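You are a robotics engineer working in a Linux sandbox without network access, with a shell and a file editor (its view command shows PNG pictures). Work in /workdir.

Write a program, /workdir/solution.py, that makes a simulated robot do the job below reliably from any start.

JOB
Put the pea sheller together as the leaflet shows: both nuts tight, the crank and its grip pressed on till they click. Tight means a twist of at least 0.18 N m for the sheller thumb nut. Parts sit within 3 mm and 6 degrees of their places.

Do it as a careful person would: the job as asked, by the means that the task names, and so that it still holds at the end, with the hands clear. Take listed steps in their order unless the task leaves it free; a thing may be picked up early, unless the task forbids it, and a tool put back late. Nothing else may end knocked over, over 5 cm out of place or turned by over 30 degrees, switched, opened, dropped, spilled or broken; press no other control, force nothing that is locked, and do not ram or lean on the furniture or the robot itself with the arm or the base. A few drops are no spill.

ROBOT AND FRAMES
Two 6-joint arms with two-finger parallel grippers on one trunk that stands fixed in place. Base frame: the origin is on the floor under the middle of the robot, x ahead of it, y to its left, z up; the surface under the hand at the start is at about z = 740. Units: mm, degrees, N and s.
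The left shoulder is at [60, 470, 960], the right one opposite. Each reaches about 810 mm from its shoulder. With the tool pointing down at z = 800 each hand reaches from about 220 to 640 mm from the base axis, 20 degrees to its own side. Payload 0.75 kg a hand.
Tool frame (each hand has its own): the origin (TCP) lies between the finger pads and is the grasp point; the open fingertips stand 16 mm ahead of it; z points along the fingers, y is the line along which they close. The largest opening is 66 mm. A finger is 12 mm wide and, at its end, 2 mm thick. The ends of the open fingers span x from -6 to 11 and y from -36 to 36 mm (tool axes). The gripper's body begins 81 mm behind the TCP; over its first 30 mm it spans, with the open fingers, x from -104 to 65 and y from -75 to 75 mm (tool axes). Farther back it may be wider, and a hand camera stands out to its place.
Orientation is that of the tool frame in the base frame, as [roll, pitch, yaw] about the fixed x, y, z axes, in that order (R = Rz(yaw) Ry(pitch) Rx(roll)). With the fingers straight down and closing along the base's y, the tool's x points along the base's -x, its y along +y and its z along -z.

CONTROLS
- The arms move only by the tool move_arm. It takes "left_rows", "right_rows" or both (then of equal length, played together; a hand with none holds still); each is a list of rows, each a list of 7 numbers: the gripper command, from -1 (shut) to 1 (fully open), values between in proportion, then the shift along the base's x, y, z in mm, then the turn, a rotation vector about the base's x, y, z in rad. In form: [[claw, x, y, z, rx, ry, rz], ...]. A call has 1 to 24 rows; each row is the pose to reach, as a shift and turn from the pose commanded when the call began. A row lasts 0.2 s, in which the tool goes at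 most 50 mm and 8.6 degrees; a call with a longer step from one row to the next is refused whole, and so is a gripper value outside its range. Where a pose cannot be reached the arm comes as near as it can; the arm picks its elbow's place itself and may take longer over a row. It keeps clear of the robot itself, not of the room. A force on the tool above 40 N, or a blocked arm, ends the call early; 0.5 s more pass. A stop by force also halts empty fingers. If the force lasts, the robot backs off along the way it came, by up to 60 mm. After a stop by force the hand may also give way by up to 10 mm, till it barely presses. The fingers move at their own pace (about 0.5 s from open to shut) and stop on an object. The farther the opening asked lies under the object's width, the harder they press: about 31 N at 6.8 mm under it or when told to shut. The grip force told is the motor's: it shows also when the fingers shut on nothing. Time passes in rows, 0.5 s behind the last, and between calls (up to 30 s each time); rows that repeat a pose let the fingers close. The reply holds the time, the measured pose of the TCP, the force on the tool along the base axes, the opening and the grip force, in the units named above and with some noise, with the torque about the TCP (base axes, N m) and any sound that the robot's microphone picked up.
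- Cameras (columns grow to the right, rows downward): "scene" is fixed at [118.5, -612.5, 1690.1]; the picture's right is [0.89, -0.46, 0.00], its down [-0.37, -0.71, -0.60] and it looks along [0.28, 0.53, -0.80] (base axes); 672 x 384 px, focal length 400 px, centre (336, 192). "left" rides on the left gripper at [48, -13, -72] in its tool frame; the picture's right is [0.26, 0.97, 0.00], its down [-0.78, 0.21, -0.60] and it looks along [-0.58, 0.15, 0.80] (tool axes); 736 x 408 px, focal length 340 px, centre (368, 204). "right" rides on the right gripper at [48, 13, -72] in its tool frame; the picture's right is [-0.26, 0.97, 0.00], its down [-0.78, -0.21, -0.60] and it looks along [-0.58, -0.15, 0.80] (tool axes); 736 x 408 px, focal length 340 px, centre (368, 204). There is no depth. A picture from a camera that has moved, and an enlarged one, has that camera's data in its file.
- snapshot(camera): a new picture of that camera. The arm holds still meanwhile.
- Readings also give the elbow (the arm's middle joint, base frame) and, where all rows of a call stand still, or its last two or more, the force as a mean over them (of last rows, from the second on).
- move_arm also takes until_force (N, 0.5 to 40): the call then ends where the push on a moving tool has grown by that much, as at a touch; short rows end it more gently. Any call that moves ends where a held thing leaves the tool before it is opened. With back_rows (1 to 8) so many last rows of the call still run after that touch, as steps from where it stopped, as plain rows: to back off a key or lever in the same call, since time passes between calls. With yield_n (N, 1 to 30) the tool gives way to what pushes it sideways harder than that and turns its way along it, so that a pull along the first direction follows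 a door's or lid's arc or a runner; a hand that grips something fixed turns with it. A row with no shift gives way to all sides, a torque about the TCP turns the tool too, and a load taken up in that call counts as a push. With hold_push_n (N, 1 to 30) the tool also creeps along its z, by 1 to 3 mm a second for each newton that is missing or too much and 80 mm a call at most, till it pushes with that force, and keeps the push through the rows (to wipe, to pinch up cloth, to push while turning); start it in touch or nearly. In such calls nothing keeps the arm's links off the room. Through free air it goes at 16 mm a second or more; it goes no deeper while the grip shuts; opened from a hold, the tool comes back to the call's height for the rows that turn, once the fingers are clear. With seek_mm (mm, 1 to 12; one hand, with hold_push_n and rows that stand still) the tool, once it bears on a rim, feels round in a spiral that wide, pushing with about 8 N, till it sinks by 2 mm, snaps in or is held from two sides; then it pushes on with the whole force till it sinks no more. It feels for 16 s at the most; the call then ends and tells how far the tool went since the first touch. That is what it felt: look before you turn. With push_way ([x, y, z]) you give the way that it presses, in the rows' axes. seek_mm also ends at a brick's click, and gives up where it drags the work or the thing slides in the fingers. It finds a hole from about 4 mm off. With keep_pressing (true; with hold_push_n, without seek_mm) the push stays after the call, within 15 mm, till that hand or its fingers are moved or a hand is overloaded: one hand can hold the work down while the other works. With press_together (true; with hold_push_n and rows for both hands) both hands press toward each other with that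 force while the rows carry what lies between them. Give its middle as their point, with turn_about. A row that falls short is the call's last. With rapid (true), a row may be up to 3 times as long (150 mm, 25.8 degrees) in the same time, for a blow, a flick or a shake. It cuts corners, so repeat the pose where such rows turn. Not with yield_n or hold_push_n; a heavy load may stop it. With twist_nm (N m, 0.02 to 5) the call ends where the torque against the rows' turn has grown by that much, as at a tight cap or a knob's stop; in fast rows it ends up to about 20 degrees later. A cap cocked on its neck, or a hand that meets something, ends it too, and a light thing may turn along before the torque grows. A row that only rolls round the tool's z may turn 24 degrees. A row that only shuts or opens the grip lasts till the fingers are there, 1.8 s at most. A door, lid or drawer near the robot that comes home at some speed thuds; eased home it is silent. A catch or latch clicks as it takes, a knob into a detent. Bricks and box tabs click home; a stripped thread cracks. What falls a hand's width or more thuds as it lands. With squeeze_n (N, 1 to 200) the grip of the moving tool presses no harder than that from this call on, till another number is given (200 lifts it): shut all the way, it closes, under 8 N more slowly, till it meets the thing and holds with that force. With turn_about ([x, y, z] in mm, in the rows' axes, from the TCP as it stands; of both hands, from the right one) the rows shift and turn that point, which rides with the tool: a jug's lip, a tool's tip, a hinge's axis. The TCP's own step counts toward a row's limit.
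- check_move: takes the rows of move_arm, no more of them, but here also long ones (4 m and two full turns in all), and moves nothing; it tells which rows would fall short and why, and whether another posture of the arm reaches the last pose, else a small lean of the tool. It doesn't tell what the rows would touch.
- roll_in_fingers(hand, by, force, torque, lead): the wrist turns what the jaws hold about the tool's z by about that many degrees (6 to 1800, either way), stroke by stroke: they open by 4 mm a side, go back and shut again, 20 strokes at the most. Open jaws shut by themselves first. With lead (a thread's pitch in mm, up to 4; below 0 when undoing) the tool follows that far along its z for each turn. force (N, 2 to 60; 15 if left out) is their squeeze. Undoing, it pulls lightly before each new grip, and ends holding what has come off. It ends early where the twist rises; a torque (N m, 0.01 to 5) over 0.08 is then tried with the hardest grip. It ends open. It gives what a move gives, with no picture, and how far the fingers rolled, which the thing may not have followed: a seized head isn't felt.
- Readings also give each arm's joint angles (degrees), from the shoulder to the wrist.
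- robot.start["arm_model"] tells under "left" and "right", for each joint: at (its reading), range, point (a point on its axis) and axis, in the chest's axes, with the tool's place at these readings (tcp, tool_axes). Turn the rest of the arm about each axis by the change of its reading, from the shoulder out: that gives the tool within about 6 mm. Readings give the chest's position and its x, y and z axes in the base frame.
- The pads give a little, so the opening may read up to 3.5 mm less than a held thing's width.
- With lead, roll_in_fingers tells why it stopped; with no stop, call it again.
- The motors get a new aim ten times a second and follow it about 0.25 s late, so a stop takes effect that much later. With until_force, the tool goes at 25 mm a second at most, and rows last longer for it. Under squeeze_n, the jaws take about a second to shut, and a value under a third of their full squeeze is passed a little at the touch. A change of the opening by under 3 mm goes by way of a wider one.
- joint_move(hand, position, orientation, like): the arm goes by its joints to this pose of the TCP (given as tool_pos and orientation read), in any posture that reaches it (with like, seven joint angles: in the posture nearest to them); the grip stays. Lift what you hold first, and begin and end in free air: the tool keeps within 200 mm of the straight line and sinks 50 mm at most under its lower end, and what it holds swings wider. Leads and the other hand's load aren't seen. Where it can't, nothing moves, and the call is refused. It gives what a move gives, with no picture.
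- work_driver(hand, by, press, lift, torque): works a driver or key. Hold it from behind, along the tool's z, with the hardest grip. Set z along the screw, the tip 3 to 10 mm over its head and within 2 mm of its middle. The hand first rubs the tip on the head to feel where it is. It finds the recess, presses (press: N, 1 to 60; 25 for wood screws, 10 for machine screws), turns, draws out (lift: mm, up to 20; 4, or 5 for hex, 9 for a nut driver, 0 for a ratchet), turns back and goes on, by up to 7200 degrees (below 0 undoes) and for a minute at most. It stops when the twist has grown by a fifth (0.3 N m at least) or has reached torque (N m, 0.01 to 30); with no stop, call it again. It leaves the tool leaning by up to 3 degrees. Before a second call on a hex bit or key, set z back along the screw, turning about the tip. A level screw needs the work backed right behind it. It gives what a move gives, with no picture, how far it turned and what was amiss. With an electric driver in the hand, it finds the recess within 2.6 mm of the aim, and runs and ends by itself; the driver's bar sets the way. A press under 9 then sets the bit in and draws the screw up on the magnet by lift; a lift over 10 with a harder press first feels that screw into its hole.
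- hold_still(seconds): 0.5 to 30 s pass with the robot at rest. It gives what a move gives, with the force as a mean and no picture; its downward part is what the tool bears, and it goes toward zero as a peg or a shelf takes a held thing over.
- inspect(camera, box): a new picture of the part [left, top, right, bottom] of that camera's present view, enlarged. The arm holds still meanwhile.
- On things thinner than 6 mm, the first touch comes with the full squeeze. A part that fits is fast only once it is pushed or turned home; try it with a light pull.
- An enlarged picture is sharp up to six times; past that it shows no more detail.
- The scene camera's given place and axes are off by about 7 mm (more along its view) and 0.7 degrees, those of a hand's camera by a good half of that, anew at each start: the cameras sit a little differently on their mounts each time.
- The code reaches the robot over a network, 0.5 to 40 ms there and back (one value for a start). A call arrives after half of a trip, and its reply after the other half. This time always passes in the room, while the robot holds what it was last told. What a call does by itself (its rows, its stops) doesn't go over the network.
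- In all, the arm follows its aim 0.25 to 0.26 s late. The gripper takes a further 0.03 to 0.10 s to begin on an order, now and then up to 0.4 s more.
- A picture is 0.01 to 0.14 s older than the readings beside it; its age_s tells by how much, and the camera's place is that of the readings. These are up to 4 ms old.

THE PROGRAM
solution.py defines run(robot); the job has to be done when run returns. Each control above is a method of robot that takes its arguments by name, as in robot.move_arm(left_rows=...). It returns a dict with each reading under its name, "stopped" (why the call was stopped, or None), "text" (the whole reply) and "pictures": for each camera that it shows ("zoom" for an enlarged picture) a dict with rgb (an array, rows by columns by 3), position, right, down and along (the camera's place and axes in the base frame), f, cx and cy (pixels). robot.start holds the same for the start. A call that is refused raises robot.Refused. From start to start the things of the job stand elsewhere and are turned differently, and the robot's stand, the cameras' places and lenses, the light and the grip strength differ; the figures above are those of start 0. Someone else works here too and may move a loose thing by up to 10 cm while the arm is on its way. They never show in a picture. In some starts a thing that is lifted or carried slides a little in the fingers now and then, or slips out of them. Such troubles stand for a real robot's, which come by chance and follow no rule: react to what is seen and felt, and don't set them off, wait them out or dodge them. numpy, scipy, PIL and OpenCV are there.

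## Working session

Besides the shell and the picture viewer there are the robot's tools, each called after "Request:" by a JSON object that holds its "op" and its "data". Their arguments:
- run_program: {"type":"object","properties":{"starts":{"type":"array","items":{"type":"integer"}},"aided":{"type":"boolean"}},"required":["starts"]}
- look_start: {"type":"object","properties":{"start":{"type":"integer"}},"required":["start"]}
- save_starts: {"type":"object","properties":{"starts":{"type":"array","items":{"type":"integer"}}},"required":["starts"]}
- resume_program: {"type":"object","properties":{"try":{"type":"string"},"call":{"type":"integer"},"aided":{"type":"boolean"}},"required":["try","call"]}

Start 0 reads:
t: 0.0
left_tool_pos: [329.0, 130.6, 1025.9]
left_orientation: [179.5, -0.5, -180.0]
left_contact_force: [0.5, 0.7, -0.1]
left_moment: [-0.03, -0.01, 0.0]
left_width: 66.2
left_finger_force: 0.1
left_joint angles: [51.6, 15.1, 0.0, 76.6, 0.1, 89.1, 51.5]
left_elbow: [145.5, 364.5, 1234.3]
right_tool_pos: [397.7, -229.9, 1005.9]
right_orientation: [-179.6, -0.5, -179.9]
right_contact_force: [0.8, 0.8, 0.8]
right_moment: [-0.03, -0.01, 0.01]
right_width: 65.9
right_finger_force: 0.2
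right_joint angles: [35.4, 11.6, 0.0, 85.3, 0.0, 83.7, 35.3]
right_elbow: [159.3, -399.7, 1242.0]
chest position: [-0.0, -0.1, 960.0]
chest axes: [[1.0, 0.0, 0.0], [0.0, 1.0, 0.0], [0.0, 0.0, 1.0]]
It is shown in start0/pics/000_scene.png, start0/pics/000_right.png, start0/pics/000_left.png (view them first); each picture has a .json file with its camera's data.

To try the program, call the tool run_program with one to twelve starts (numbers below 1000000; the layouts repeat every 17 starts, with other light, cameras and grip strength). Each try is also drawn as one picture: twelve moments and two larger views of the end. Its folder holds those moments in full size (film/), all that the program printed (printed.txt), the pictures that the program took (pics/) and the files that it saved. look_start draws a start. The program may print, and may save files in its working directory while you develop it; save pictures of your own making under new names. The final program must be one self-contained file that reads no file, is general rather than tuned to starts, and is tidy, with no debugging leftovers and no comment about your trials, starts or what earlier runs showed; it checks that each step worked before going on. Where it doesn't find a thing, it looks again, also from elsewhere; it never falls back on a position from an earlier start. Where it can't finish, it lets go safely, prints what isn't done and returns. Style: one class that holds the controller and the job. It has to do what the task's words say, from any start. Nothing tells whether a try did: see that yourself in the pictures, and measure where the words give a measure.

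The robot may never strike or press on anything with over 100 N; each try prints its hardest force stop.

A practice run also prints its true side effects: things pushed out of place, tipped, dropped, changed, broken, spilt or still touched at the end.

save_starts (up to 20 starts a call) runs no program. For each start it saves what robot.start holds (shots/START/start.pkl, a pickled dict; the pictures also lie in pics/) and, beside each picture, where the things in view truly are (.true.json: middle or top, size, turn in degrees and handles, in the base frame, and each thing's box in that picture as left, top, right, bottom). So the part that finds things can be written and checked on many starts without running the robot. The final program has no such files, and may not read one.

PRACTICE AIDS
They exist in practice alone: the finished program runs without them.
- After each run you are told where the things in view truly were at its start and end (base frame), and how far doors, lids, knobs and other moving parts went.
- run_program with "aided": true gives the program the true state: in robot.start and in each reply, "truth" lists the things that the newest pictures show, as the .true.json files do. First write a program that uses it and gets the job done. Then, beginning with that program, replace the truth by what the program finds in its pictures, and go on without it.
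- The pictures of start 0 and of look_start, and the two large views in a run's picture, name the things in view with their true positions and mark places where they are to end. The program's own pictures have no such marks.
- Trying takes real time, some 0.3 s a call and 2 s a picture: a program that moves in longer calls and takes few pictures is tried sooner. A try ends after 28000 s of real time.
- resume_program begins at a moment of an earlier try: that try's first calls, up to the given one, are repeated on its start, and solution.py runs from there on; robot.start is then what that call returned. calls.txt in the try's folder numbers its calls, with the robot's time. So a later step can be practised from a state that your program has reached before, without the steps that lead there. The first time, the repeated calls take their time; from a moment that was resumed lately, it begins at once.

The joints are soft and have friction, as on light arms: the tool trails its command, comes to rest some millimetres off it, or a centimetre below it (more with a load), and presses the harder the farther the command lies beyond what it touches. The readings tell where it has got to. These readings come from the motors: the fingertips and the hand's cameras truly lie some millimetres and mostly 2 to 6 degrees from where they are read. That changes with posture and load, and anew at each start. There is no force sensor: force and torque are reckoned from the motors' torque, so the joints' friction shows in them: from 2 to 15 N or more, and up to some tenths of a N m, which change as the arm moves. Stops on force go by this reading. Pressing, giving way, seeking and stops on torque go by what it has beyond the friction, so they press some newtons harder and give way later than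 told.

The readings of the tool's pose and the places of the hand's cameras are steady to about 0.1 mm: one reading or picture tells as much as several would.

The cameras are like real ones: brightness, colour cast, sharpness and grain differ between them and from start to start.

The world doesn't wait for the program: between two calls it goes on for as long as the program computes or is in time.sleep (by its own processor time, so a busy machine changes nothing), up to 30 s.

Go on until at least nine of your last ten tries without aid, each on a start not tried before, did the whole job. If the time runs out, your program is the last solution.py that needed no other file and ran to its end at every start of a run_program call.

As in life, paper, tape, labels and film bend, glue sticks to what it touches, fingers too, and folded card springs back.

```bash
cd /workdir; ls -laR . | head -50; cat start0/pics/*.json; nproc; free -g; python3 -c "import cv2, scipy, numpy; print(cv2.__version__, scipy.__version__, numpy.__version__)"
```

```text
.:
total 16
drwxr-xr-x  4 agent agent 4096 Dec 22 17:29 .
drwxr-xr-x 22 root  root  4096 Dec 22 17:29 ..
drwxr-xr-x  2 agent agent 4096 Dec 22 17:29 pics
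drwxr-xr-x  3 agent agent 4096 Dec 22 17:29 start0

./pics:
total 8
drwxr-xr-x 2 agent agent 4096 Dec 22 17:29 .
drwxr-xr-x 4 agent agent 4096 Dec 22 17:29 ..

./start0:
total 12
drwxr-xr-x 3 agent agent 4096 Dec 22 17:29 .
drwxr-xr-x 4 agent agent 4096 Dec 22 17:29 ..
drwxr-xr-x 2 agent agent 4096 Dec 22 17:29 pics

./start0/pics:
total 1140
drwxr-xr-x 2 agent agent   4096 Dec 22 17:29 .
drwxr-xr-x 3 agent agent   4096 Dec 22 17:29 ..
-rw-r--r-- 1 agent agent    194 Jan  1  1970 000_left.json
-rw-r--r-- 1 agent agent 379820 Jan  1  1970 000_left.png
-rw-r--r-- 1 agent agent    199 Jan  1  1970 000_right.json
-rw-r--r-- 1 agent agent 399387 Jan  1  1970 000_right.png
-rw-r--r-- 1 agent agent    196 Jan  1  1970 000_scene.json
-rw-r--r-- 1 agent agent 361248 Jan  1  1970 000_scene.png
{"position": [280.1, 118.8, 1098.0], "right": [-0.2552, 0.9668, 0.011], "down": [0.7815, 0.1996, 0.5911], "along": [0.5693, 0.1594, -0.8066], "f": 340.2, "cx": 368.0, "cy": 204.0, "age_s": 0.02}{"position": [349.6, -217.2, 1079.9], "right": [0.2553, 0.9668, -0.0089], "down": [0.7815, -0.2009, 0.5906], "along": [0.5693, -0.1577, -0.8069], "f": 340.2, "cx": 368.0, "cy": 204.0, "age_s": 0.041}{"position": [118.5, -612.5, 1690.1], "right": [0.8857, -0.4642, 0.0], "down": [-0.3724, -0.7106, -0.597], "along": [0.2771, 0.5288, -0.8022], "f": 400.2, "cx": 336.0, "cy": 192.0, "age_s": 0.037}2
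               total        used        free      shared  buff/cache   available
Mem:               3           0           3           0           0           3
Swap:              0           0           0
4.12.0 1.16.1 2.3.5
```

View /workdir/start0/pics/000_scene.png

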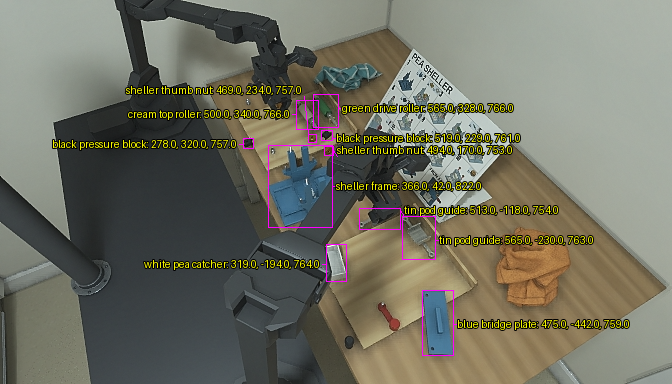

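View /workdir/start0/pics/000_right.png

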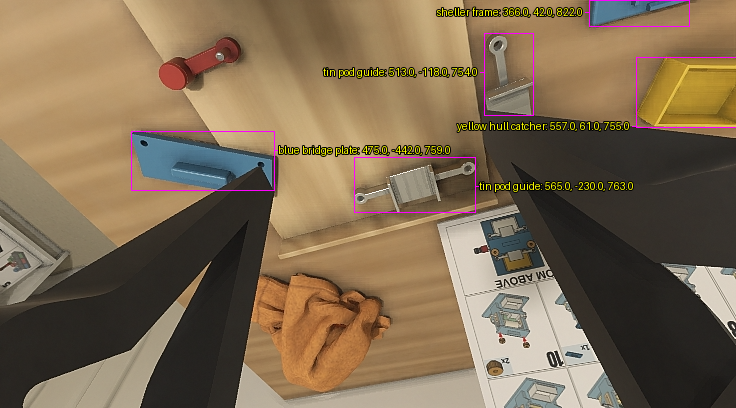

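View /workdir/start0/pics/000_left.png

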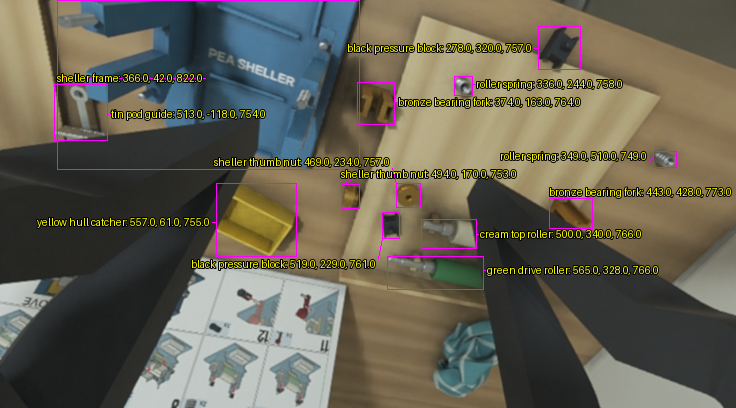

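Request:
{"op": "save_starts", "data": {"starts": [0,1,2,3,4,5,6,7,8,9,10,11,12,13,14,15,16]}}

```text
shots/0: start.pkl, pics/000_scene.true.json, pics/000_right.true.json, pics/000_left.true.json
shots/1: start.pkl, pics/000_scene.true.json, pics/000_right.true.json, pics/000_left.true.json
shots/2: start.pkl, pics/000_scene.true.json, pics/000_right.true.json, pics/000_left.true.json
shots/3: start.pkl, pics/000_scene.true.json, pics/000_right.true.json, pics/000_left.true.json
shots/4: start.pkl, pics/000_scene.true.json, pics/000_right.true.json, pics/000_left.true.json
shots/5: start.pkl, pics/000_scene.true.json, pics/000_right.true.json, pics/000_left.true.json
shots/6: start.pkl, pics/000_scene.true.json, pics/000_right.true.json, pics/000_left.true.json
shots/7: start.pkl, pics/000_scene.true.json, pics/000_right.true.json, pics/000_left.true.json
shots/8: start.pkl, pics/000_scene.true.json, pics/000_right.true.json, pics/000_left.true.json
shots/9: start.pkl, pics/000_scene.true.json, pics/000_right.true.json, pics/000_left.true.json
shots/10: start.pkl, pics/000_scene.true.json, pics/000_right.true.json, pics/000_left.true.json
shots/11: start.pkl, pics/000_scene.true.json, pics/000_right.true.json, pics/000_left.true.json
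shots/12: start.pkl, pics/000_scene.true.json, pics/000_right.true.json, pics/000_left.true.json
shots/13: start.pkl, pics/000_scene.true.json, pics/000_right.true.json, pics/000_left.true.json
shots/14: start.pkl, pics/000_scene.true.json, pics/000_right.true.json, pics/000_left.true.json
shots/15: start.pkl, pics/000_scene.true.json, pics/000_right.true.json, pics/000_left.true.json
shots/16: start.pkl, pics/000_scene.true.json, pics/000_right.true.json, pics/000_left.true.json
```

Request:
{"op": "look_start", "data": {"start": 1}}

```text
t: 0.0
left_tool_pos: [308.5, 173.7, 1103.6]
left_orientation: [179.6, -0.4, 179.9]
left_contact_force: [-0.4, 0.5, 1.0]
left_moment: [0.03, 0.03, 0.02]
left_width: 66.3
left_finger_force: 0.0
left_joint angles: [49.9, 6.5, 0.0, 73.5, 0.1, 100.6, 49.9]
left_elbow: [121.8, 399.8, 1250.9]
right_tool_pos: [321.0, -149.7, 1020.5]
right_orientation: [-179.6, -0.4, -179.9]
right_contact_force: [0.4, -0.4, 0.5]
right_moment: [-0.01, 0.05, 0.0]
right_width: 66.0
right_finger_force: 0.1
right_joint angles: [50.8, 11.0, 0.0, 83.4, 0.1, 86.2, 50.6]
right_elbow: [132.1, -379.9, 1243.5]
chest position: [-0.0, -0.1, 960.0]
chest axes: [[1.0, 0.0, 0.0], [0.0, 1.0, 0.0], [0.0, 0.0, 1.0]]
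pictures: runs/002_start1/pics/000_scene.png, runs/002_start1/pics/000_right.png, runs/002_start1/pics/000_left.png
```

```bash
cd /workdir; ls shots/0 shots/0/pics; for c in scene left right; do echo $c; python3 -c "
import json
d=json.load(open('shots/0/pics/000_$c.true.json'))
print(type(d))
for x in (d if isinstance(d,list) else d.items()): print(x)
"; done; python3 -c "
import pickle
d=pickle.load(open('shots/0/start.pkl','rb'))
for k,v in d.items():
    if k!='pictures': print(k,':',v)
"
```

```text
shots/0:
pics
start.pkl

shots/0/pics:
000_left.json
000_left.png
000_left.true.json
000_right.json
000_right.png
000_right.true.json
000_scene.json
000_scene.png
000_scene.true.json
scene
<class 'dict'>
('time_s', 0.0)
('things', [{'name': 'sheller frame', 'centre': [366.0, 42.0, 822.0], 'size': [156.0, 204.0, 165.0], 'yaw': 86.0, 'tilt': 0, 'foot_top_z': [740.0, 905.0], 'box': [268, 145, 332, 227]}, {'name': 'bronze bearing fork', 'centre': [443.0, 428.0, 773.0], 'size': [20.0, 30.0, 49.0], 'yaw': -78.0, 'tilt': 0, 'foot_top_z': [749.0, 798.0]}, {'name': 'black pressure block', 'centre': [278.0, 320.0, 757.0], 'size': [20.0, 30.0, 24.0], 'yaw': 76.0, 'tilt': 21, 'foot_top_z': [740.0, 774.0], 'box': [243, 138, 253, 148]}, {'name': 'roller spring', 'centre': [336.0, 244.0, 758.0], 'size': [13.0, 13.0, 18.0], 'yaw': 102.0, 'tilt': 0, 'foot_top_z': [749.0, 766.0]}, {'name': 'tin pod guide', 'centre': [513.0, -118.0, 754.0], 'size': [139.0, 40.0, 29.0], 'yaw': 3.0, 'tilt': 0, 'foot_top_z': [740.0, 769.0], 'box': [359, 208, 400, 229]}, {'name': 'bronze bearing fork', 'centre': [374.0, 163.0, 764.0], 'size': [20.0, 30.0, 49.0], 'yaw': -1.0, 'tilt': 0, 'foot_top_z': [740.0, 789.0]}, {'name': 'black pressure block', 'centre': [519.0, 229.0, 761.0], 'size': [20.0, 30.0, 24.0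], 'yaw': -68.0, 'tilt': 0, 'foot_top_z': [749.0, 773.0], 'box': [321, 130, 332, 140]}, {'name': 'roller spring', 'centre': [349.0, 510.0, 749.0], 'size': [13.0, 13.0, 18.0], 'yaw': -177.0, 'tilt': 0, 'foot_top_z': [740.0, 757.0]}, {'name': 'tin pod guide', 'centre': [565.0, -230.0, 763.0], 'size': [139.0, 40.0, 29.0], 'yaw': -90.0, 'tilt': 0, 'foot_top_z': [749.0, 778.0], 'box': [402, 216, 435, 259]}, {'name': 'white pea catcher', 'centre': [319.0, -194.0, 764.0], 'size': [85.0, 58.0, 30.0], 'yaw': 77.0, 'tilt': 0, 'foot_top_z': [749.0, 779.0], 'box': [326, 244, 346, 281]}, {'name': 'yellow hull catcher', 'centre': [557.0, 61.0, 755.0], 'size': [85.0, 58.0, 30.0], 'yaw': 71.0, 'tilt': 0, 'foot_top_z': [740.0, 770.0]}, {'name': 'green drive roller', 'centre': [565.0, 328.0, 766.0], 'size': [30.0, 30.0, 176.0], 'yaw': -176.0, 'tilt': 90, 'foot_top_z': [751.0, 781.0], 'box': [313, 94, 338, 127]}, {'name': 'cream top roller', 'centre': [500.0, 340.0, 766.0], 'size': [30.0, 30.0, 152.0], 'yaw': -167.0, 'tilt': 90, 'foot_top_z': [751.0, 781.0], 'box': [296, 100, 318, 129]}, {'name': 'blue bridge plate', 'centre': [475.0, -442.0, 759.0], 'size': [148.0, 55.0, 24.0], 'yaw': 62.0, 'tilt': 5, 'foot_top_z': [740.0, 777.0], 'box': [422, 290, 453, 355]}, {'name': 'sheller thumb nut', 'centre': [494.0, 170.0, 753.0], 'size': [26.0, 26.0, 17.0], 'yaw': -76.0, 'tilt': 90, 'foot_top_z': [740.0, 766.0], 'box': [324, 146, 333, 155]}, {'name': 'sheller thumb nut', 'centre': [469.0, 234.0, 757.0], 'size': [26.0, 26.0, 17.0], 'yaw': -173.0, 'tilt': 0, 'foot_top_z': [749.0, 766.0], 'box': [308, 134, 316, 142]}])
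left
<class 'dict'>
('time_s', 0.0)
('things', [{'name': 'sheller frame', 'centre': [366.0, 42.0, 822.0], 'size': [156.0, 204.0, 165.0], 'yaw': 86.0, 'tilt': 0, 'foot_top_z': [740.0, 905.0], 'box': [57, 0, 359, 169]}, {'name': 'bronze bearing fork', 'centre': [443.0, 428.0, 773.0], 'size': [20.0, 30.0, 49.0], 'yaw': -78.0, 'tilt': 0, 'foot_top_z': [749.0, 798.0], 'box': [549, 198, 592, 228]}, {'name': 'black pressure block', 'centre': [278.0, 320.0, 757.0], 'size': [20.0, 30.0, 24.0], 'yaw': 76.0, 'tilt': 21, 'foot_top_z': [740.0, 774.0], 'box': [538, 26, 580, 69]}, {'name': 'roller spring', 'centre': [336.0, 244.0, 758.0], 'size': [13.0, 13.0, 18.0], 'yaw': 102.0, 'tilt': 0, 'foot_top_z': [749.0, 766.0], 'box': [454, 76, 472, 95]}, {'name': 'tin pod guide', 'centre': [513.0, -118.0, 754.0], 'size': [139.0, 40.0, 29.0], 'yaw': 3.0, 'tilt': 0, 'foot_top_z': [740.0, 769.0], 'box': [54, 84, 107, 140]}, {'name': 'bronze bearing fork', 'centre': [374.0, 163.0, 764.0], 'size': [20.0, 30.0, 49.0], 'yaw': -1.0, 'tilt': 0, 'foot_top_z': [740.0, 789.0], 'box': [357, 82, 394, 124]}, {'name': 'black pressure block', 'centre': [519.0, 229.0, 761.0], 'size': [20.0, 30.0, 24.0], 'yaw': -68.0, 'tilt': 0, 'foot_top_z': [749.0, 773.0], 'box': [382, 212, 399, 238]}, {'name': 'roller spring', 'centre': [349.0, 510.0, 749.0], 'size': [13.0, 13.0, 18.0], 'yaw': -177.0, 'tilt': 0, 'foot_top_z': [740.0, 757.0], 'box': [653, 151, 676, 167]}, {'name': 'tin pod guide', 'centre': [565.0, -230.0, 763.0], 'size': [139.0, 40.0, 29.0], 'yaw': -90.0, 'tilt': 0, 'foot_top_z': [749.0, 778.0]}, {'name': 'white pea catcher', 'centre': [319.0, -194.0, 764.0], 'size': [85.0, 58.0, 30.0], 'yaw': 77.0, 'tilt': 0, 'foot_top_z': [749.0, 779.0]}, {'name': 'yellow hull catcher', 'centre': [557.0, 61.0, 755.0], 'size':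 [85.0, 58.0, 30.0], 'yaw': 71.0, 'tilt': 0, 'foot_top_z': [740.0, 770.0], 'box': [216, 183, 296, 256]}, {'name': 'green drive roller', 'centre': [565.0, 328.0, 766.0], 'size': [30.0, 30.0, 176.0], 'yaw': -176.0, 'tilt': 90, 'foot_top_z': [751.0, 781.0], 'box': [387, 256, 483, 289]}, {'name': 'cream top roller', 'centre': [500.0, 340.0, 766.0], 'size': [30.0, 30.0, 152.0], 'yaw': -167.0, 'tilt': 90, 'foot_top_z': [751.0, 781.0], 'box': [421, 219, 476, 248]}, {'name': 'blue bridge plate', 'centre': [475.0, -442.0, 759.0], 'size': [148.0, 55.0, 24.0], 'yaw': 62.0, 'tilt': 5, 'foot_top_z': [740.0, 777.0]}, {'name': 'sheller thumb nut', 'centre': [494.0, 170.0, 753.0], 'size': [26.0, 26.0, 17.0], 'yaw': -76.0, 'tilt': 90, 'foot_top_z': [740.0, 766.0], 'box': [341, 184, 359, 208]}, {'name': 'sheller thumb nut', 'centre': [469.0, 234.0, 757.0], 'size': [26.0, 26.0, 17.0], 'yaw': -173.0, 'tilt': 0, 'foot_top_z': [749.0, 766.0], 'box': [396, 183, 420, 207]}])
right
<class 'dict'>
('time_s', 0.0)
('things', [{'name': 'sheller frame', 'centre': [366.0, 42.0, 822.0], 'size': [156.0, 204.0, 165.0], 'yaw': 86.0, 'tilt': 0, 'foot_top_z': [740.0, 905.0], 'box': [589, 0, 689, 26]}, {'name': 'bronze bearing fork', 'centre': [443.0, 428.0, 773.0], 'size': [20.0, 30.0, 49.0], 'yaw': -78.0, 'tilt': 0, 'foot_top_z': [749.0, 798.0]}, {'name': 'black pressure block', 'centre': [278.0, 320.0, 757.0], 'size': [20.0, 30.0, 24.0], 'yaw': 76.0, 'tilt': 21, 'foot_top_z': [740.0, 774.0]}, {'name': 'roller spring', 'centre': [336.0, 244.0, 758.0], 'size': [13.0, 13.0, 18.0], 'yaw': 102.0, 'tilt': 0, 'foot_top_z': [749.0, 766.0]}, {'name': 'tin pod guide', 'centre': [513.0, -118.0, 754.0], 'size': [139.0, 40.0, 29.0], 'yaw': 3.0, 'tilt': 0, 'foot_top_z': [740.0, 769.0], 'box': [484, 33, 533, 115]}, {'name':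 'bronze bearing fork', 'centre': [374.0, 163.0, 764.0], 'size': [20.0, 30.0, 49.0], 'yaw': -1.0, 'tilt': 0, 'foot_top_z': [740.0, 789.0]}, {'name': 'black pressure block', 'centre': [519.0, 229.0, 761.0], 'size': [20.0, 30.0, 24.0], 'yaw': -68.0, 'tilt': 0, 'foot_top_z': [749.0, 773.0]}, {'name': 'roller spring', 'centre': [349.0, 510.0, 749.0], 'size': [13.0, 13.0, 18.0], 'yaw': -177.0, 'tilt': 0, 'foot_top_z': [740.0, 757.0]}, {'name': 'tin pod guide', 'centre': [565.0, -230.0, 763.0], 'size': [139.0, 40.0, 29.0], 'yaw': -90.0, 'tilt': 0, 'foot_top_z': [749.0, 778.0], 'box': [354, 157, 475, 212]}, {'name': 'white pea catcher', 'centre': [319.0, -194.0, 764.0], 'size': [85.0, 58.0, 30.0], 'yaw': 77.0, 'tilt': 0, 'foot_top_z': [749.0, 779.0]}, {'name': 'yellow hull catcher', 'centre': [557.0, 61.0, 755.0], 'size': [85.0, 58.0, 30.0], 'yaw': 71.0, 'tilt': 0, 'foot_top_z': [740.0, 770.0], 'box': [636, 57, 736, 127]}, {'name': 'green drive roller', 'centre': [565.0, 328.0, 766.0], 'size': [30.0, 30.0, 176.0], 'yaw': -176.0, 'tilt': 90, 'foot_top_z': [751.0, 781.0]}, {'name': 'cream top roller', 'centre': [500.0, 340.0, 766.0], 'size': [30.0, 30.0, 152.0], 'yaw': -167.0, 'tilt': 90, 'foot_top_z': [751.0, 781.0]}, {'name': 'blue bridge plate', 'centre': [475.0, -442.0, 759.0], 'size': [148.0, 55.0, 24.0], 'yaw': 62.0, 'tilt': 5, 'foot_top_z': [740.0, 777.0], 'box': [131, 131, 274, 190]}, {'name': 'sheller thumb nut', 'centre': [494.0, 170.0, 753.0], 'size': [26.0, 26.0, 17.0], 'yaw': -76.0, 'tilt': 90, 'foot_top_z': [740.0, 766.0]}, {'name': 'sheller thumb nut', 'centre': [469.0, 234.0, 757.0], 'size': [26.0, 26.0, 17.0], 'yaw': -173.0, 'tilt': 0, 'foot_top_z': [749.0, 766.0]}])
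stopped : None
text : t: 0.0
left_tool_pos: [329.0, 130.6, 1025.9]
left_orientation: [179.5, -0.5, -180.0]
left_contact_force: [0.5, 0.7, -0.1]
left_moment: [-0.03, -0.01, 0.0]
left_width: 66.2
left_finger_force: 0.1
left_joint angles: [51.6, 15.1, 0.0, 76.6, 0.1, 89.1, 51.5]
left_elbow: [145.5, 364.5, 1234.3]
right_tool_pos: [397.7, -229.9, 1005.9]
right_orientation: [-179.6, -0.5, -179.9]
right_contact_force: [0.8, 0.8, 0.8]
right_moment: [-0.03, -0.01, 0.01]
right_width: 65.9
right_finger_force: 0.2
right_joint angles: [35.4, 11.6, 0.0, 85.3, 0.0, 83.7, 35.3]
right_elbow: [159.3, -399.7, 1242.0]
chest position: [-0.0, -0.1, 960.0]
chest axes: [[1.0, 0.0, 0.0], [0.0, 1.0, 0.0], [0.0, 0.0, 1.0]]
t : 0.0
left_tool_pos : [329.0, 130.6, 1025.9]
left_orientation : [179.5, -0.5, -180.0]
left_contact_force : [0.5, 0.7, -0.1]
left_moment : [-0.03, -0.01, 0.0]
left_width : 66.2
left_finger_force : 0.1
left_joint angles : [51.6, 15.1, 0.0, 76.6, 0.1, 89.1, 51.5]
left_elbow : [145.5, 364.5, 1234.3]
right_tool_pos : [397.7, -229.9, 1005.9]
right_orientation : [-179.6, -0.5, -179.9]
right_contact_force : [0.8, 0.8, 0.8]
right_moment : [-0.03, -0.01, 0.01]
right_width : 65.9
right_finger_force : 0.2
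right_joint angles : [35.4, 11.6, 0.0, 85.3, 0.0, 83.7, 35.3]
right_elbow : [159.3, -399.7, 1242.0]
chest position : [-0.0, -0.1, 960.0]
chest axes : [[1.0, 0.0, 0.0], [0.0, 1.0, 0.0], [0.0, 0.0, 1.0]]
arm_model : {'left': {'at': [51.57, 15.05, 0.0, 76.56, 0.1, 89.1, 51.5], 'range': [[-175.0, 175.0], [-104.0, 70.0], [0.0, 0.0], [2.0, 178.0], [-175.0, 175.0], [-105.0, 126.0], [-175.0, 175.0]], 'point': [[60.0, 470.0, -48.0], [60.0, 470.0, 0.0], [60.0, 470.0, 0.0], [144.2, 363.9, 274.2], [268.5, 207.3, 268.6], [330.6, 129.0, 265.8], [329.6, 129.9, 161.0]], 'axis': [[0.0, 0.0, -1.0], [0.7833, 0.6216, 0.0], [0.0, 0.0, 0.0], [0.7833, 0.6216, 0.0], [-0.6214, 0.783, 0.0282], [0.7833, 0.6217, -0.0017], [0.0091, -0.0087, 0.9999]], 'slides': [False, False, False, False, False, False, False], 'tcp': [328.9, 130.7, 66.0], 'tool_axes': [[-1.0, 0.0003, 0.0083], [0.0004, 1.0, 0.0087], [-0.0083, 0.0087, -0.9999]]}, 'right': {'at': [35.42, 11.6, 0.0, 85.34, -0.01, 83.71, 35.31], 'range': [[-175.0, 175.0], [-104.0, 70.0], [0.0, 0.0], [2.0, 178.0], [-175.0, 175.0], [-105.0, 126.0], [-175.0, 175.0]], 'point': [[60.0, -470.0, -48.1], [60.0, -470.0, 0.0], [60.0, -470.0, 0.0], [156.7, -401.2, 281.9], [318.5, -286.2, 257.7], [399.4, -228.6, 245.6], [398.4, -229.3, 140.9]], 'axis': [[0.0, 0.0, 1.0], [-0.5796, 0.8149, 0.0], [0.0, 0.0, 0.0], [-0.5796, 0.8149, 0.0], [0.8089, 0.5753, -0.1209], [-0.5796, 0.8149, -0.0002], [-0.0091, -0.0068, -0.9999]], 'slides': [False, False, False, False, False, False, False], 'tcp': [397.6, -230.0, 45.9], 'tool_axes': [[-1.0, -0.0011, 0.0083], [-0.0012, 1.0, -0.0068], [-0.0083, -0.0068, -0.9999]]}}
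```

View /workdir/runs/002_start1/pics/000_scene.png

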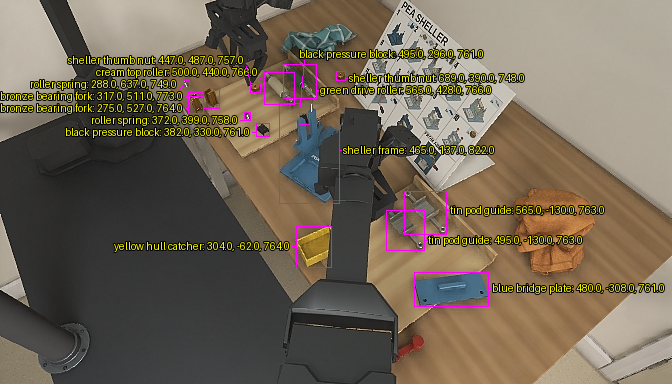

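```bash
cd /workdir; cat > tab.py <<'E'
import json,pickle,sys
for s in range(17):
    seen={}
    for c in ('scene','left','right'):
        d=json.load(open(f'shots/{s}/pics/000_{c}.true.json'))
        for t in d['things']:
            seen[(t['name'],tuple(t['centre']))]=t
    st=pickle.load(open(f'shots/{s}/start.pkl','rb'))
    print('== start',s,st['left_tool_pos'],st['right_tool_pos'],st['chest position'], st['pictures']['scene']['position'])
    for k,t in sorted(seen.items()):
        print('  ',t['name'].ljust(24),[int(v) for v in t['centre']],int(t['yaw']),t['tilt'],[int(v) for v in t['foot_top_z']], {k:v for k,v in t.items() if k not in('name','centre','yaw','tilt','foot_top_z','box','size')} or '')
E
python3 tab.py
```

```text
== start 0 [329.0, 130.6, 1025.9] [397.7, -229.9, 1005.9] [-0.0, -0.1, 960.0] [ 118.5 -612.5 1690.1]
   black pressure block     [278, 320, 757] 76 21 [740, 774] 
   black pressure block     [519, 229, 761] -68 0 [749, 773] 
   blue bridge plate        [475, -442, 759] 62 5 [740, 777] 
   bronze bearing fork      [374, 163, 764] -1 0 [740, 789] 
   bronze bearing fork      [443, 428, 773] -78 0 [749, 798] 
   cream top roller         [500, 340, 766] -167 90 [751, 781] 
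   green drive roller       [565, 328, 766] -176 90 [751, 781] 
   roller spring            [336, 244, 758] 102 0 [749, 766] 
   roller spring            [349, 510, 749] -177 0 [740, 757] 
   sheller frame            [366, 42, 822] 86 0 [740, 905] 
   sheller thumb nut        [469, 234, 757] -173 0 [749, 766] 
   sheller thumb nut        [494, 170, 753] -76 90 [740, 766] 
   tin pod guide            [513, -118, 754] 3 0 [740, 769] 
   tin pod guide            [565, -230, 763] -90 0 [749, 778] 
   white pea catcher        [319, -194, 764] 77 0 [749, 779] 
   yellow hull catcher      [557, 61, 755] 71 0 [740, 770] 
== start 1 [308.5, 173.7, 1103.6] [321.0, -149.7, 1020.5] [-0.0, -0.1, 960.0] [  73.1 -469.1 1639.1]
   black pressure block     [382, 330, 761] -171 0 [749, 773] 
   black pressure block     [495, 296, 761] 162 0 [749, 773] 
   blue bridge plate        [480, -308, 761] 153 0 [749, 773] 
   bronze bearing fork      [275, 527, 764] 174 0 [740, 789] 
   bronze bearing fork      [317, 511, 773] 15 0 [749, 798] 
   cream top roller         [500, 440, 766] 129 90 [751, 781] 
   green drive roller       [565, 428, 766] -160 90 [751, 781] 
   roller spring            [288, 637, 749] -60 0 [740, 757] 
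   roller spring            [372, 399, 758] 140 0 [749, 766] 
   sheller frame            [465, 137, 822] -75 0 [740, 905] 
   sheller thumb nut        [447, 487, 757] -25 0 [749, 766] 
   sheller thumb nut        [689, 390, 748] -142 0 [740, 757] 
   tin pod guide            [495, -130, 763] -90 0 [749, 778] 
   tin pod guide            [565, -130, 763] -90 0 [749, 778] 
   white pea catcher        [307, -169, 764] 80 0 [749, 779] 
   yellow hull catcher      [304, -62, 764] 172 0 [749, 779] 
== start 2 [344.8, 80.8, 973.7] [351.1, -227.9, 1029.9] [0.0, 0.0, 959.9] [   15.7 -1188.   2096.4]
   black pressure block     [344, 315, 761] -55 0 [749, 773] 
   black pressure block     [449, 418, 757] 129 25 [740, 774] 
   blue bridge plate        [438, -482, 758] -178 12 [740, 775] 
   bronze bearing fork      [392, 92, 764] 129 0 [740, 789] 
   bronze bearing fork      [502, 423, 764] 65 0 [740, 789] 
   cream top roller         [550, 290, 766] -164 90 [751, 781] 
   green drive roller       [615, 278, 766] -174 90 [751, 781] 
   roller spring            [378, 420, 749] -97 0 [740, 757] 
   sheller crank            [575, -410, 763] 18 0 [749, 777] 
   sheller frame            [554, 0, 822] -83 0 [740, 905] 
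   sheller thumb nut        [391, 178, 757] 119 0 [749, 766] 
   sheller thumb nut        [583, 394, 757] 169 0 [749, 766] 
   tin pod guide            [545, -280, 763] -90 0 [749, 778] 
   tin pod guide            [616, -267, 763] -86 0 [749, 778] 
   white pea catcher        [343, -309, 764] -3 0 [749, 779] 
   yellow hull catcher      [468, -255, 764] -90 0 [749, 779] 
== start 3 [263.1, 122.2, 1082.1] [261.4, -124.4, 1088.2] [-0.1, 0.1, 960.0] [  84.8  610.4 1606.2]
   black pressure block     [316, 289, 752] -154 0 [740, 764] 
   black pressure block     [426, 338, 761] -77 0 [749, 773] 
   blue bridge plate        [457, -363, 761] 77 0 [749, 773] 
   bronze bearing fork      [565, 185, 755] 4 90 [740, 770] 
   bronze bearing fork      [677, 385, 764] 162 0 [740, 789] 
   cream top roller         [550, 390, 766] -180 90 [751, 781] 
   green drive roller       [615, 378, 766] 180 90 [751, 781] 
   roller spring            [326, 208, 749] -88 0 [740, 757] 
   roller spring            [469, 197, 749] -142 0 [740, 757] 
   sheller frame            [535, 75, 822] -90 0 [740, 905] 
   sheller thumb nut        [348, 104, 748] 61 0 [740, 757] 
   sheller thumb nut        [350, 160, 748] -27 0 [740, 757] 
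   tin pod guide            [362, -71, 761] 85 6 [740, 783] 
   tin pod guide            [597, -334, 763] -90 0 [749, 778] 
   white pea catcher        [346, -385, 762] 124 7 [740, 783] 
   yellow hull catcher      [468, -155, 764] -90 0 [749, 779] 
== start 4 [343.4, 85.8, 974.0] [378.4, -177.5, 995.6] [-0.0, 0.0, 959.9] [-115.   539.8 2021.6]
   black pressure block     [337, 393, 761] 31 0 [749, 773] 
   black pressure block     [535, 464, 758] -25 23 [740, 776] 
   blue bridge plate        [491, -463, 758] -59 4 [740, 775] 
   bronze bearing fork      [363, 479, 764] 116 0 [740, 789] 
   cream top roller         [500, 340, 766] -175 90 [751, 781] 
   green drive roller       [565, 328, 766] 175 90 [751, 781] 
   roller spring            [270, 139, 749] 92 0 [740, 757] 
   roller spring            [306, 443, 758] -125 0 [749, 766] 
   sheller crank            [434, -302, 763] -41 0 [749, 777] 
   sheller frame            [496, 60, 822] -97 0 [740, 905] 
   sheller thumb nut        [316, -89, 748] 167 0 [740, 757] 
   sheller thumb nut        [363, 230, 757] -144 0 [749, 766] 
   tin pod guide            [454, -180, 763] 136 0 [749, 778] 
   tin pod guide            [565, -230, 763] -90 0 [749, 778] 
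   white pea catcher        [319, 67, 755] -155 0 [740, 770] 
   yellow hull catcher      [318, -360, 764] 101 0 [749, 779] 
== start 5 [342.7, 89.2, 1028.7] [338.8, -245.7, 1090.6] [0.1, 0.0, 960.1] [-351.1 -909.9 2218. ]
   black pressure block     [371, 430, 761] -122 0 [749, 773] 
   black pressure block     [381, 287, 761] 11 0 [749, 773] 
   blue bridge plate        [559, -423, 760] -92 6 [740, 780] 
   bronze bearing fork      [311, 123, 764] 113 0 [740, 789] 
   bronze bearing fork      [528, 155, 764] 1 0 [740, 789] 
   cream top roller         [500, 340, 766] 129 90 [751, 781] 
   green drive roller       [565, 328, 766] 179 90 [751, 781] 
   roller spring            [393, 481, 749] -133 0 [740, 757] 
   roller spring            [555, 205, 758] -173 0 [749, 766] 
   sheller frame            [514, 1, 822] -78 0 [740, 905] 
   sheller thumb nut        [442, 298, 757] 67 0 [749, 766] 
   sheller thumb nut        [478, 132, 748] 57 0 [740, 757] 
   tin pod guide            [393, -190, 763] -60 0 [749, 778] 
   tin pod guide            [565, -230, 763] -90 0 [749, 778] 
   white pea catcher        [405, -326, 764] 102 0 [749, 779] 
   yellow hull catcher      [319, 20, 755] -141 0 [740, 770] 
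== start 6 [331.8, 125.2, 1052.3] [364.0, -205.0, 1047.8] [0.1, 0.1, 960.0] [  57.2   28.9 1893.3]
   black pressure block     [375, 29, 752] 138 0 [740, 764] 
   black pressure block     [413, 418, 757] 43 19 [740, 774] 
   blue bridge plate        [542, -478, 760] 85 6 [740, 779] 
   bronze bearing fork      [305, 263, 764] -175 0 [740, 789] 
   bronze bearing fork      [363, 260, 773] 15 0 [749, 798] 
   cream top roller         [550, 290, 766] -170 90 [751, 781] 
   green drive roller       [615, 278, 766] 180 90 [751, 781] 
   roller spring            [394, -37, 749] -131 0 [740, 757] 
   roller spring            [571, -139, 749] -115 0 [740, 757] 
   sheller frame            [535, -25, 822] -90 0 [740, 905] 
   sheller thumb nut        [348, 494, 748] 70 0 [740, 757] 
   sheller thumb nut        [511, 86, 748] -105 0 [740, 757] 
   tin pod guide            [340, -108, 754] 94 0 [740, 769] 
   tin pod guide            [589, -232, 763] -46 0 [749, 778] 
   white pea catcher        [348, -312, 764] 51 0 [749, 779] 
   yellow hull catcher      [450, -184, 762] 88 10 [740, 785] 
== start 7 [348.9, 58.2, 996.5] [359.6, -214.2, 1035.2] [0.0, 0.2, 960.0] [ 148.2 -875.5 1110.3]
   black pressure block     [480, 111, 752] 120 0 [740, 764] 
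   black pressure block     [625, 119, 755] 60 31 [740, 771] 
   blue bridge plate        [541, -453, 761] 0 0 [749, 773] 
   bronze bearing fork      [384, 326, 773] -20 0 [749, 798] 
   bronze bearing fork      [633, 474, 764] -72 0 [740, 789] 
   cream top roller         [550, 290, 766] -161 90 [751, 781] 
   green drive roller       [615, 278, 766] -171 90 [751, 781] 
   roller spring            [404, 7, 749] 132 0 [740, 757] 
   roller spring            [443, 348, 758] -38 0 [749, 766] 
   sheller frame            [559, -6, 822] 91 0 [740, 905] 
   sheller thumb nut        [384, 92, 748] -126 0 [740, 757] 
   sheller thumb nut        [459, 420, 748] 105 0 [740, 757] 
   tin pod guide            [563, -138, 754] -10 0 [740, 769] 
   tin pod guide            [573, -306, 763] 85 0 [749, 778] 
   white pea catcher        [365, -206, 764] -118 0 [749, 779] 
   yellow hull catcher      [468, -255, 764] -90 0 [749, 779] 
== start 8 [351.9, 36.2, 973.5] [441.1, -341.3, 1036.3] [0.1, 0.1, 960.1] [ 151.7   -7.9 1871.9]
   black pressure block     [494, 123, 757] -23 20 [740, 775] 
   black pressure block     [736, 279, 752] -151 0 [740, 764] 
   blue bridge plate        [376, -415, 761] -86 0 [749, 773] 
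   bronze bearing fork      [348, 84, 764] -158 0 [740, 789] 
   bronze bearing fork      [586, 443, 750] 61 90 [740, 760] 
   cream top roller         [550, 290, 766] -169 90 [751, 781] 
   green drive roller       [615, 278, 766] -179 90 [751, 781] 
   roller spring            [307, 83, 749] -58 0 [740, 757] 
   roller spring            [596, 119, 747] 4 90 [740, 753] 
   sheller frame            [445, -29, 822] -89 0 [740, 905] 
   sheller thumb nut        [469, 285, 757] -46 0 [749, 766] 
   sheller thumb nut        [668, 90, 748] 5 0 [740, 757] 
   tin pod guide            [519, -521, 754] -9 0 [740, 769] 
   tin pod guide            [523, -147, 754] 179 0 [740, 769] 
   white pea catcher        [358, -255, 764] 176 0 [749, 779] 
   yellow hull catcher      [463, -247, 764] -90 0 [749, 779] 
== start 9 [317.8, 157.5, 1067.5] [331.2, -125.1, 1030.4] [-0.1, 0.0, 960.0] [ -61.4 -579.8 2007. ]
   black pressure block     [345, 186, 761] 143 0 [749, 773] 
   black pressure block     [387, 42, 752] -63 0 [740, 764] 
   blue bridge plate        [470, -459, 757] -147 5 [740, 775] 
   bronze bearing fork      [447, 321, 773] 24 0 [749, 798] 
   bronze bearing fork      [664, 141, 764] 17 0 [740, 789] 
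   cream top roller         [550, 340, 766] 123 90 [751, 781] 
   green drive roller       [615, 328, 766] 177 90 [751, 781] 
   roller spring            [506, 341, 758] -62 0 [749, 766] 
   roller spring            [698, 379, 749] 114 0 [740, 757] 
   sheller frame            [530, 25, 822] -87 0 [740, 905] 
   sheller thumb nut        [309, 359, 748] -88 0 [740, 757] 
   sheller thumb nut        [357, 314, 757] -117 0 [749, 766] 
   tin pod guide            [501, -104, 754] -2 0 [740, 769] 
   tin pod guide            [615, -230, 763] -90 0 [749, 778] 
   white pea catcher        [533, -322, 764] -130 0 [749, 779] 
   yellow hull catcher      [468, -205, 764] -90 0 [749, 779] 
== start 10 [331.1, 126.4, 1042.6] [313.7, -164.7, 1092.9] [0.1, 0.0, 960.1] [ -39.1 -795.3 1239.3]
   black pressure block     [340, 536, 750] 148 90 [740, 760] 
   black pressure block     [454, 290, 761] 115 0 [749, 773] 
   blue bridge plate        [572, -421, 757] -131 4 [740, 774] 
   bronze bearing fork      [368, 439, 773] -160 0 [749, 798] 
   bronze bearing fork      [738, 395, 764] -157 0 [740, 789] 
   cream top roller         [550, 402, 766] -159 90 [751, 781] 
   green drive roller       [615, 391, 766] -169 90 [751, 781] 
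   roller spring            [508, 226, 749] -99 0 [740, 757] 
   roller spring            [605, 188, 749] 58 0 [740, 757] 
   sheller frame            [439, 91, 822] 109 0 [740, 905] 
   sheller thumb nut        [475, 395, 757] 32 0 [749, 766] 
   sheller thumb nut        [624, 138, 748] 167 0 [740, 757] 
   tin pod guide            [545, -180, 763] -90 0 [749, 778] 
   tin pod guide            [615, -180, 763] -90 0 [749, 778] 
   white pea catcher        [331, -111, 762] 100 12 [740, 785] 
   yellow hull catcher      [468, -155, 764] -90 0 [749, 779] 
== start 11 [287.5, 39.4, 1038.0] [392.3, -300.6, 1010.9] [-0.0, 0.2, 960.1] [ 197.5 -824.8 1455.3]
   black pressure block     [326, 214, 757] 111 19 [740, 774] 
   black pressure block     [446, 480, 752] -52 0 [740, 764] 
   blue bridge plate        [562, -371, 761] 0 0 [749, 773] 
   bronze bearing fork      [373, 363, 773] 53 0 [749, 798] 
   bronze bearing fork      [431, 202, 773] 63 0 [749, 798] 
   cream top roller         [550, 340, 766] 177 90 [751, 781] 
   green drive roller       [615, 328, 766] 163 90 [751, 781] 
   roller spring            [361, 108, 749] -167 0 [740, 757] 
   roller spring            [509, -88, 749] -58 0 [740, 757] 
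   sheller frame            [535, 25, 822] -90 0 [740, 905] 
   sheller thumb nut        [522, 234, 757] 3 0 [749, 766] 
   sheller thumb nut        [559, 142, 748] 61 0 [740, 757] 
   tin pod guide            [347, -350, 763] 91 0 [749, 778] 
   tin pod guide            [620, -212, 763] 109 0 [749, 778] 
   white pea catcher        [382, -205, 764] -90 0 [749, 779] 
   yellow hull catcher      [363, -61, 755] -124 0 [740, 770] 
== start 12 [333.4, 120.5, 1052.5] [378.8, -176.7, 1007.7] [-0.1, 0.0, 960.0] [ -34.3 -809.1 1247.7]
   black crank grip         [329, 10, 760] 53 0 [740, 780] 
   black pressure block     [289, 459, 758] -140 22 [740, 776] 
   black pressure block     [545, 528, 752] -104 0 [740, 764] 
   blue bridge plate        [537, -369, 761] 113 0 [749, 773] 
   bronze bearing fork      [322, 529, 764] 140 0 [740, 789] 
   bronze bearing fork      [481, 239, 773] 118 0 [749, 798] 
   cream top roller         [486, 345, 766] 126 90 [751, 781] 
   green drive roller       [552, 336, 766] 150 90 [751, 781] 
   roller spring            [351, 162, 747] 180 90 [737, 756] 
   sheller crank            [442, -103, 754] -137 0 [740, 768] 
   sheller frame            [485, 25, 822] -90 0 [740, 905] 
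   sheller thumb nut        [419, 201, 757] -90 0 [749, 766] 
   tin pod guide            [360, -374, 763] -78 0 [749, 778] 
   tin pod guide            [564, -164, 763] -71 0 [749, 778] 
   white pea catcher        [327, -91, 755] -71 0 [740, 770] 
   yellow hull catcher      [312, -223, 764] 161 0 [749, 779] 
== start 13 [340.8, 96.0, 974.5] [341.0, -242.5, 1096.2] [-0.2, 0.1, 960.1] [ 118.5  473.1 1698.1]
   black pressure block     [325, 358, 756] 157 33 [740, 771] 
   black pressure block     [431, 138, 752] -19 0 [740, 764] 
   blue bridge plate        [562, -370, 761] 0 0 [749, 773] 
   bronze bearing fork      [402, 485, 750] -36 90 [740, 760] 
   bronze bearing fork      [594, 159, 764] 94 0 [740, 789] 
   cream top roller         [550, 340, 766] -174 90 [751, 781] 
   green drive roller       [615, 328, 766] 174 90 [751, 781] 
   roller spring            [333, 49, 749] 153 0 [740, 757] 
   roller spring            [585, 208, 758] -122 0 [749, 766] 
   sheller frame            [552, 16, 822] -96 0 [740, 905] 
   sheller thumb nut        [430, 233, 757] -43 0 [749, 766] 
   sheller thumb nut        [457, 330, 757] 133 0 [749, 766] 
   tin pod guide            [545, -230, 763] -90 0 [749, 778] 
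   tin pod guide            [615, -230, 763] -90 0 [749, 778] 
   white pea catcher        [329, -171, 762] -99 12 [740, 784] 
   yellow hull catcher      [435, -142, 764] 51 10 [740, 788] 
== start 14 [298.8, 191.0, 1095.4] [274.2, -95.1, 1069.6] [0.0, 0.2, 960.3] [ 132.9 -573.8 1995.2]
   black pressure block     [315, 348, 752] 103 0 [740, 764] 
   black pressure block     [470, 443, 761] -82 0 [749, 773] 
   blue bridge plate        [530, -285, 759] -66 5 [740, 778] 
   bronze bearing fork      [340, 213, 764] 121 0 [740, 789] 
   bronze bearing fork      [407, 629, 764] 135 0 [740, 789] 
   cream top roller         [550, 490, 766] -169 90 [751, 781] 
   green drive roller       [615, 478, 766] 178 90 [751, 781] 
   roller spring            [333, 302, 749] 75 0 [740, 757] 
   roller spring            [465, 318, 747] -171 90 [737, 756] 
   sheller frame            [512, 165, 822] 149 0 [740, 905] 
   sheller thumb nut        [330, 562, 752] 64 46 [733, 770] 
   sheller thumb nut        [343, 430, 757] -2 0 [749, 766] 
   tin pod guide            [545, -80, 763] -90 0 [749, 778] 
   tin pod guide            [615, -80, 763] -90 0 [749, 778] 
   white pea catcher        [362, -57, 764] -42 0 [749, 779] 
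   yellow hull catcher      [468, -55, 764] -90 0 [749, 779] 
== start 15 [334.2, 251.6, 1090.2] [344.6, -79.6, 1024.0] [0.1, 0.2, 960.1] [ -288.6 -1106.5  2061.5]
   black pressure block     [291, 639, 752] -7 0 [740, 764] 
   black pressure block     [406, 412, 761] -5 0 [749, 773] 
   blue bridge plate        [466, -369, 757] -118 4 [740, 775] 
   bronze bearing fork      [265, 502, 764] 178 0 [740, 789] 
   bronze bearing fork      [578, 600, 764] -149 0 [740, 789] 
   cream top roller         [500, 440, 766] 128 90 [751, 781] 
   green drive roller       [565, 428, 766] 172 90 [751, 781] 
   roller spring            [382, 519, 758] -119 0 [749, 766] 
   roller spring            [631, 450, 749] 3 0 [740, 757] 
   sheller frame            [368, 166, 822] -87 0 [740, 905] 
   sheller thumb nut        [268, 443, 748] -40 0 [740, 757] 
   sheller thumb nut        [478, 312, 757] 60 0 [749, 766] 
   tin pod guide            [565, -130, 763] -90 0 [749, 778] 
   tin pod guide            [567, 119, 754] 126 0 [740, 769] 
   white pea catcher        [319, 4, 755] -9 0 [740, 770] 
   yellow hull catcher      [418, -105, 764] -90 0 [749, 779] 
== start 16 [349.2, 60.0, 1010.8] [345.1, -236.9, 1076.2] [-0.0, -0.0, 960.0] [  108.4 -1133.   1648.7]
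   black pressure block     [303, 441, 752] 138 0 [740, 764] 
   black pressure block     [414, 313, 761] 89 0 [749, 773] 
   blue bridge plate        [528, -154, 752] -1 0 [740, 764] 
   bronze bearing fork      [304, 264, 773] -1 0 [749, 798] 
   bronze bearing fork      [482, 157, 773] 92 0 [749, 798] 
   cream top roller         [500, 290, 766] 121 90 [751, 781] 
   green drive roller       [565, 278, 766] 163 90 [751, 781] 
   roller spring            [382, 350, 758] -180 0 [749, 766] 
   roller spring            [424, 101, 749] -174 0 [740, 757] 
   sheller frame            [501, -26, 822] -93 0 [740, 905] 
   sheller thumb nut        [351, 98, 748] -139 0 [740, 757] 
   sheller thumb nut        [655, 273, 748] -147 0 [740, 757] 
   tin pod guide            [565, -280, 763] -90 0 [749, 778] 
   tin pod guide            [569, -472, 763] -75 7 [739, 786] 
   white pea catcher        [307, -40, 755] -112 0 [740, 770] 
   yellow hull catcher      [457, -415, 764] -31 0 [749, 779] 
```

```bash
cd /workdir; cat > solution.py <<'E'
import numpy as np
from scipy.spatial.transform import Rotation as Rot
from PIL import Image
def run(robot):
    print(robot.start.keys())
    print(robot.start.get('truth'))
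    # move arms aside
    rows=lambda d,n:[[1]+[v*(i+1)/n for v in d]+[0,0,0] for i in range(n)]
    r=robot.move_arm(left_rows=rows([-30,330,60],10),right_rows=rows([-60,-330,60],10))
    print(r['text']); print(r.keys(), r['pictures'].keys())
    r=robot.snapshot(camera='scene')
    for box in ([375,0,515,100],[375,40,515,120],[375,100,515,190],[380,0,450,60],[440,10,510,70]):
        r=robot.inspect(camera='scene',box=box)
        print(r['text'], r['pictures']['zoom']['rgb'].shape)
    r=robot.inspect(camera='scene',box=[260,100,360,210])
E
```

```text
(no output)
```

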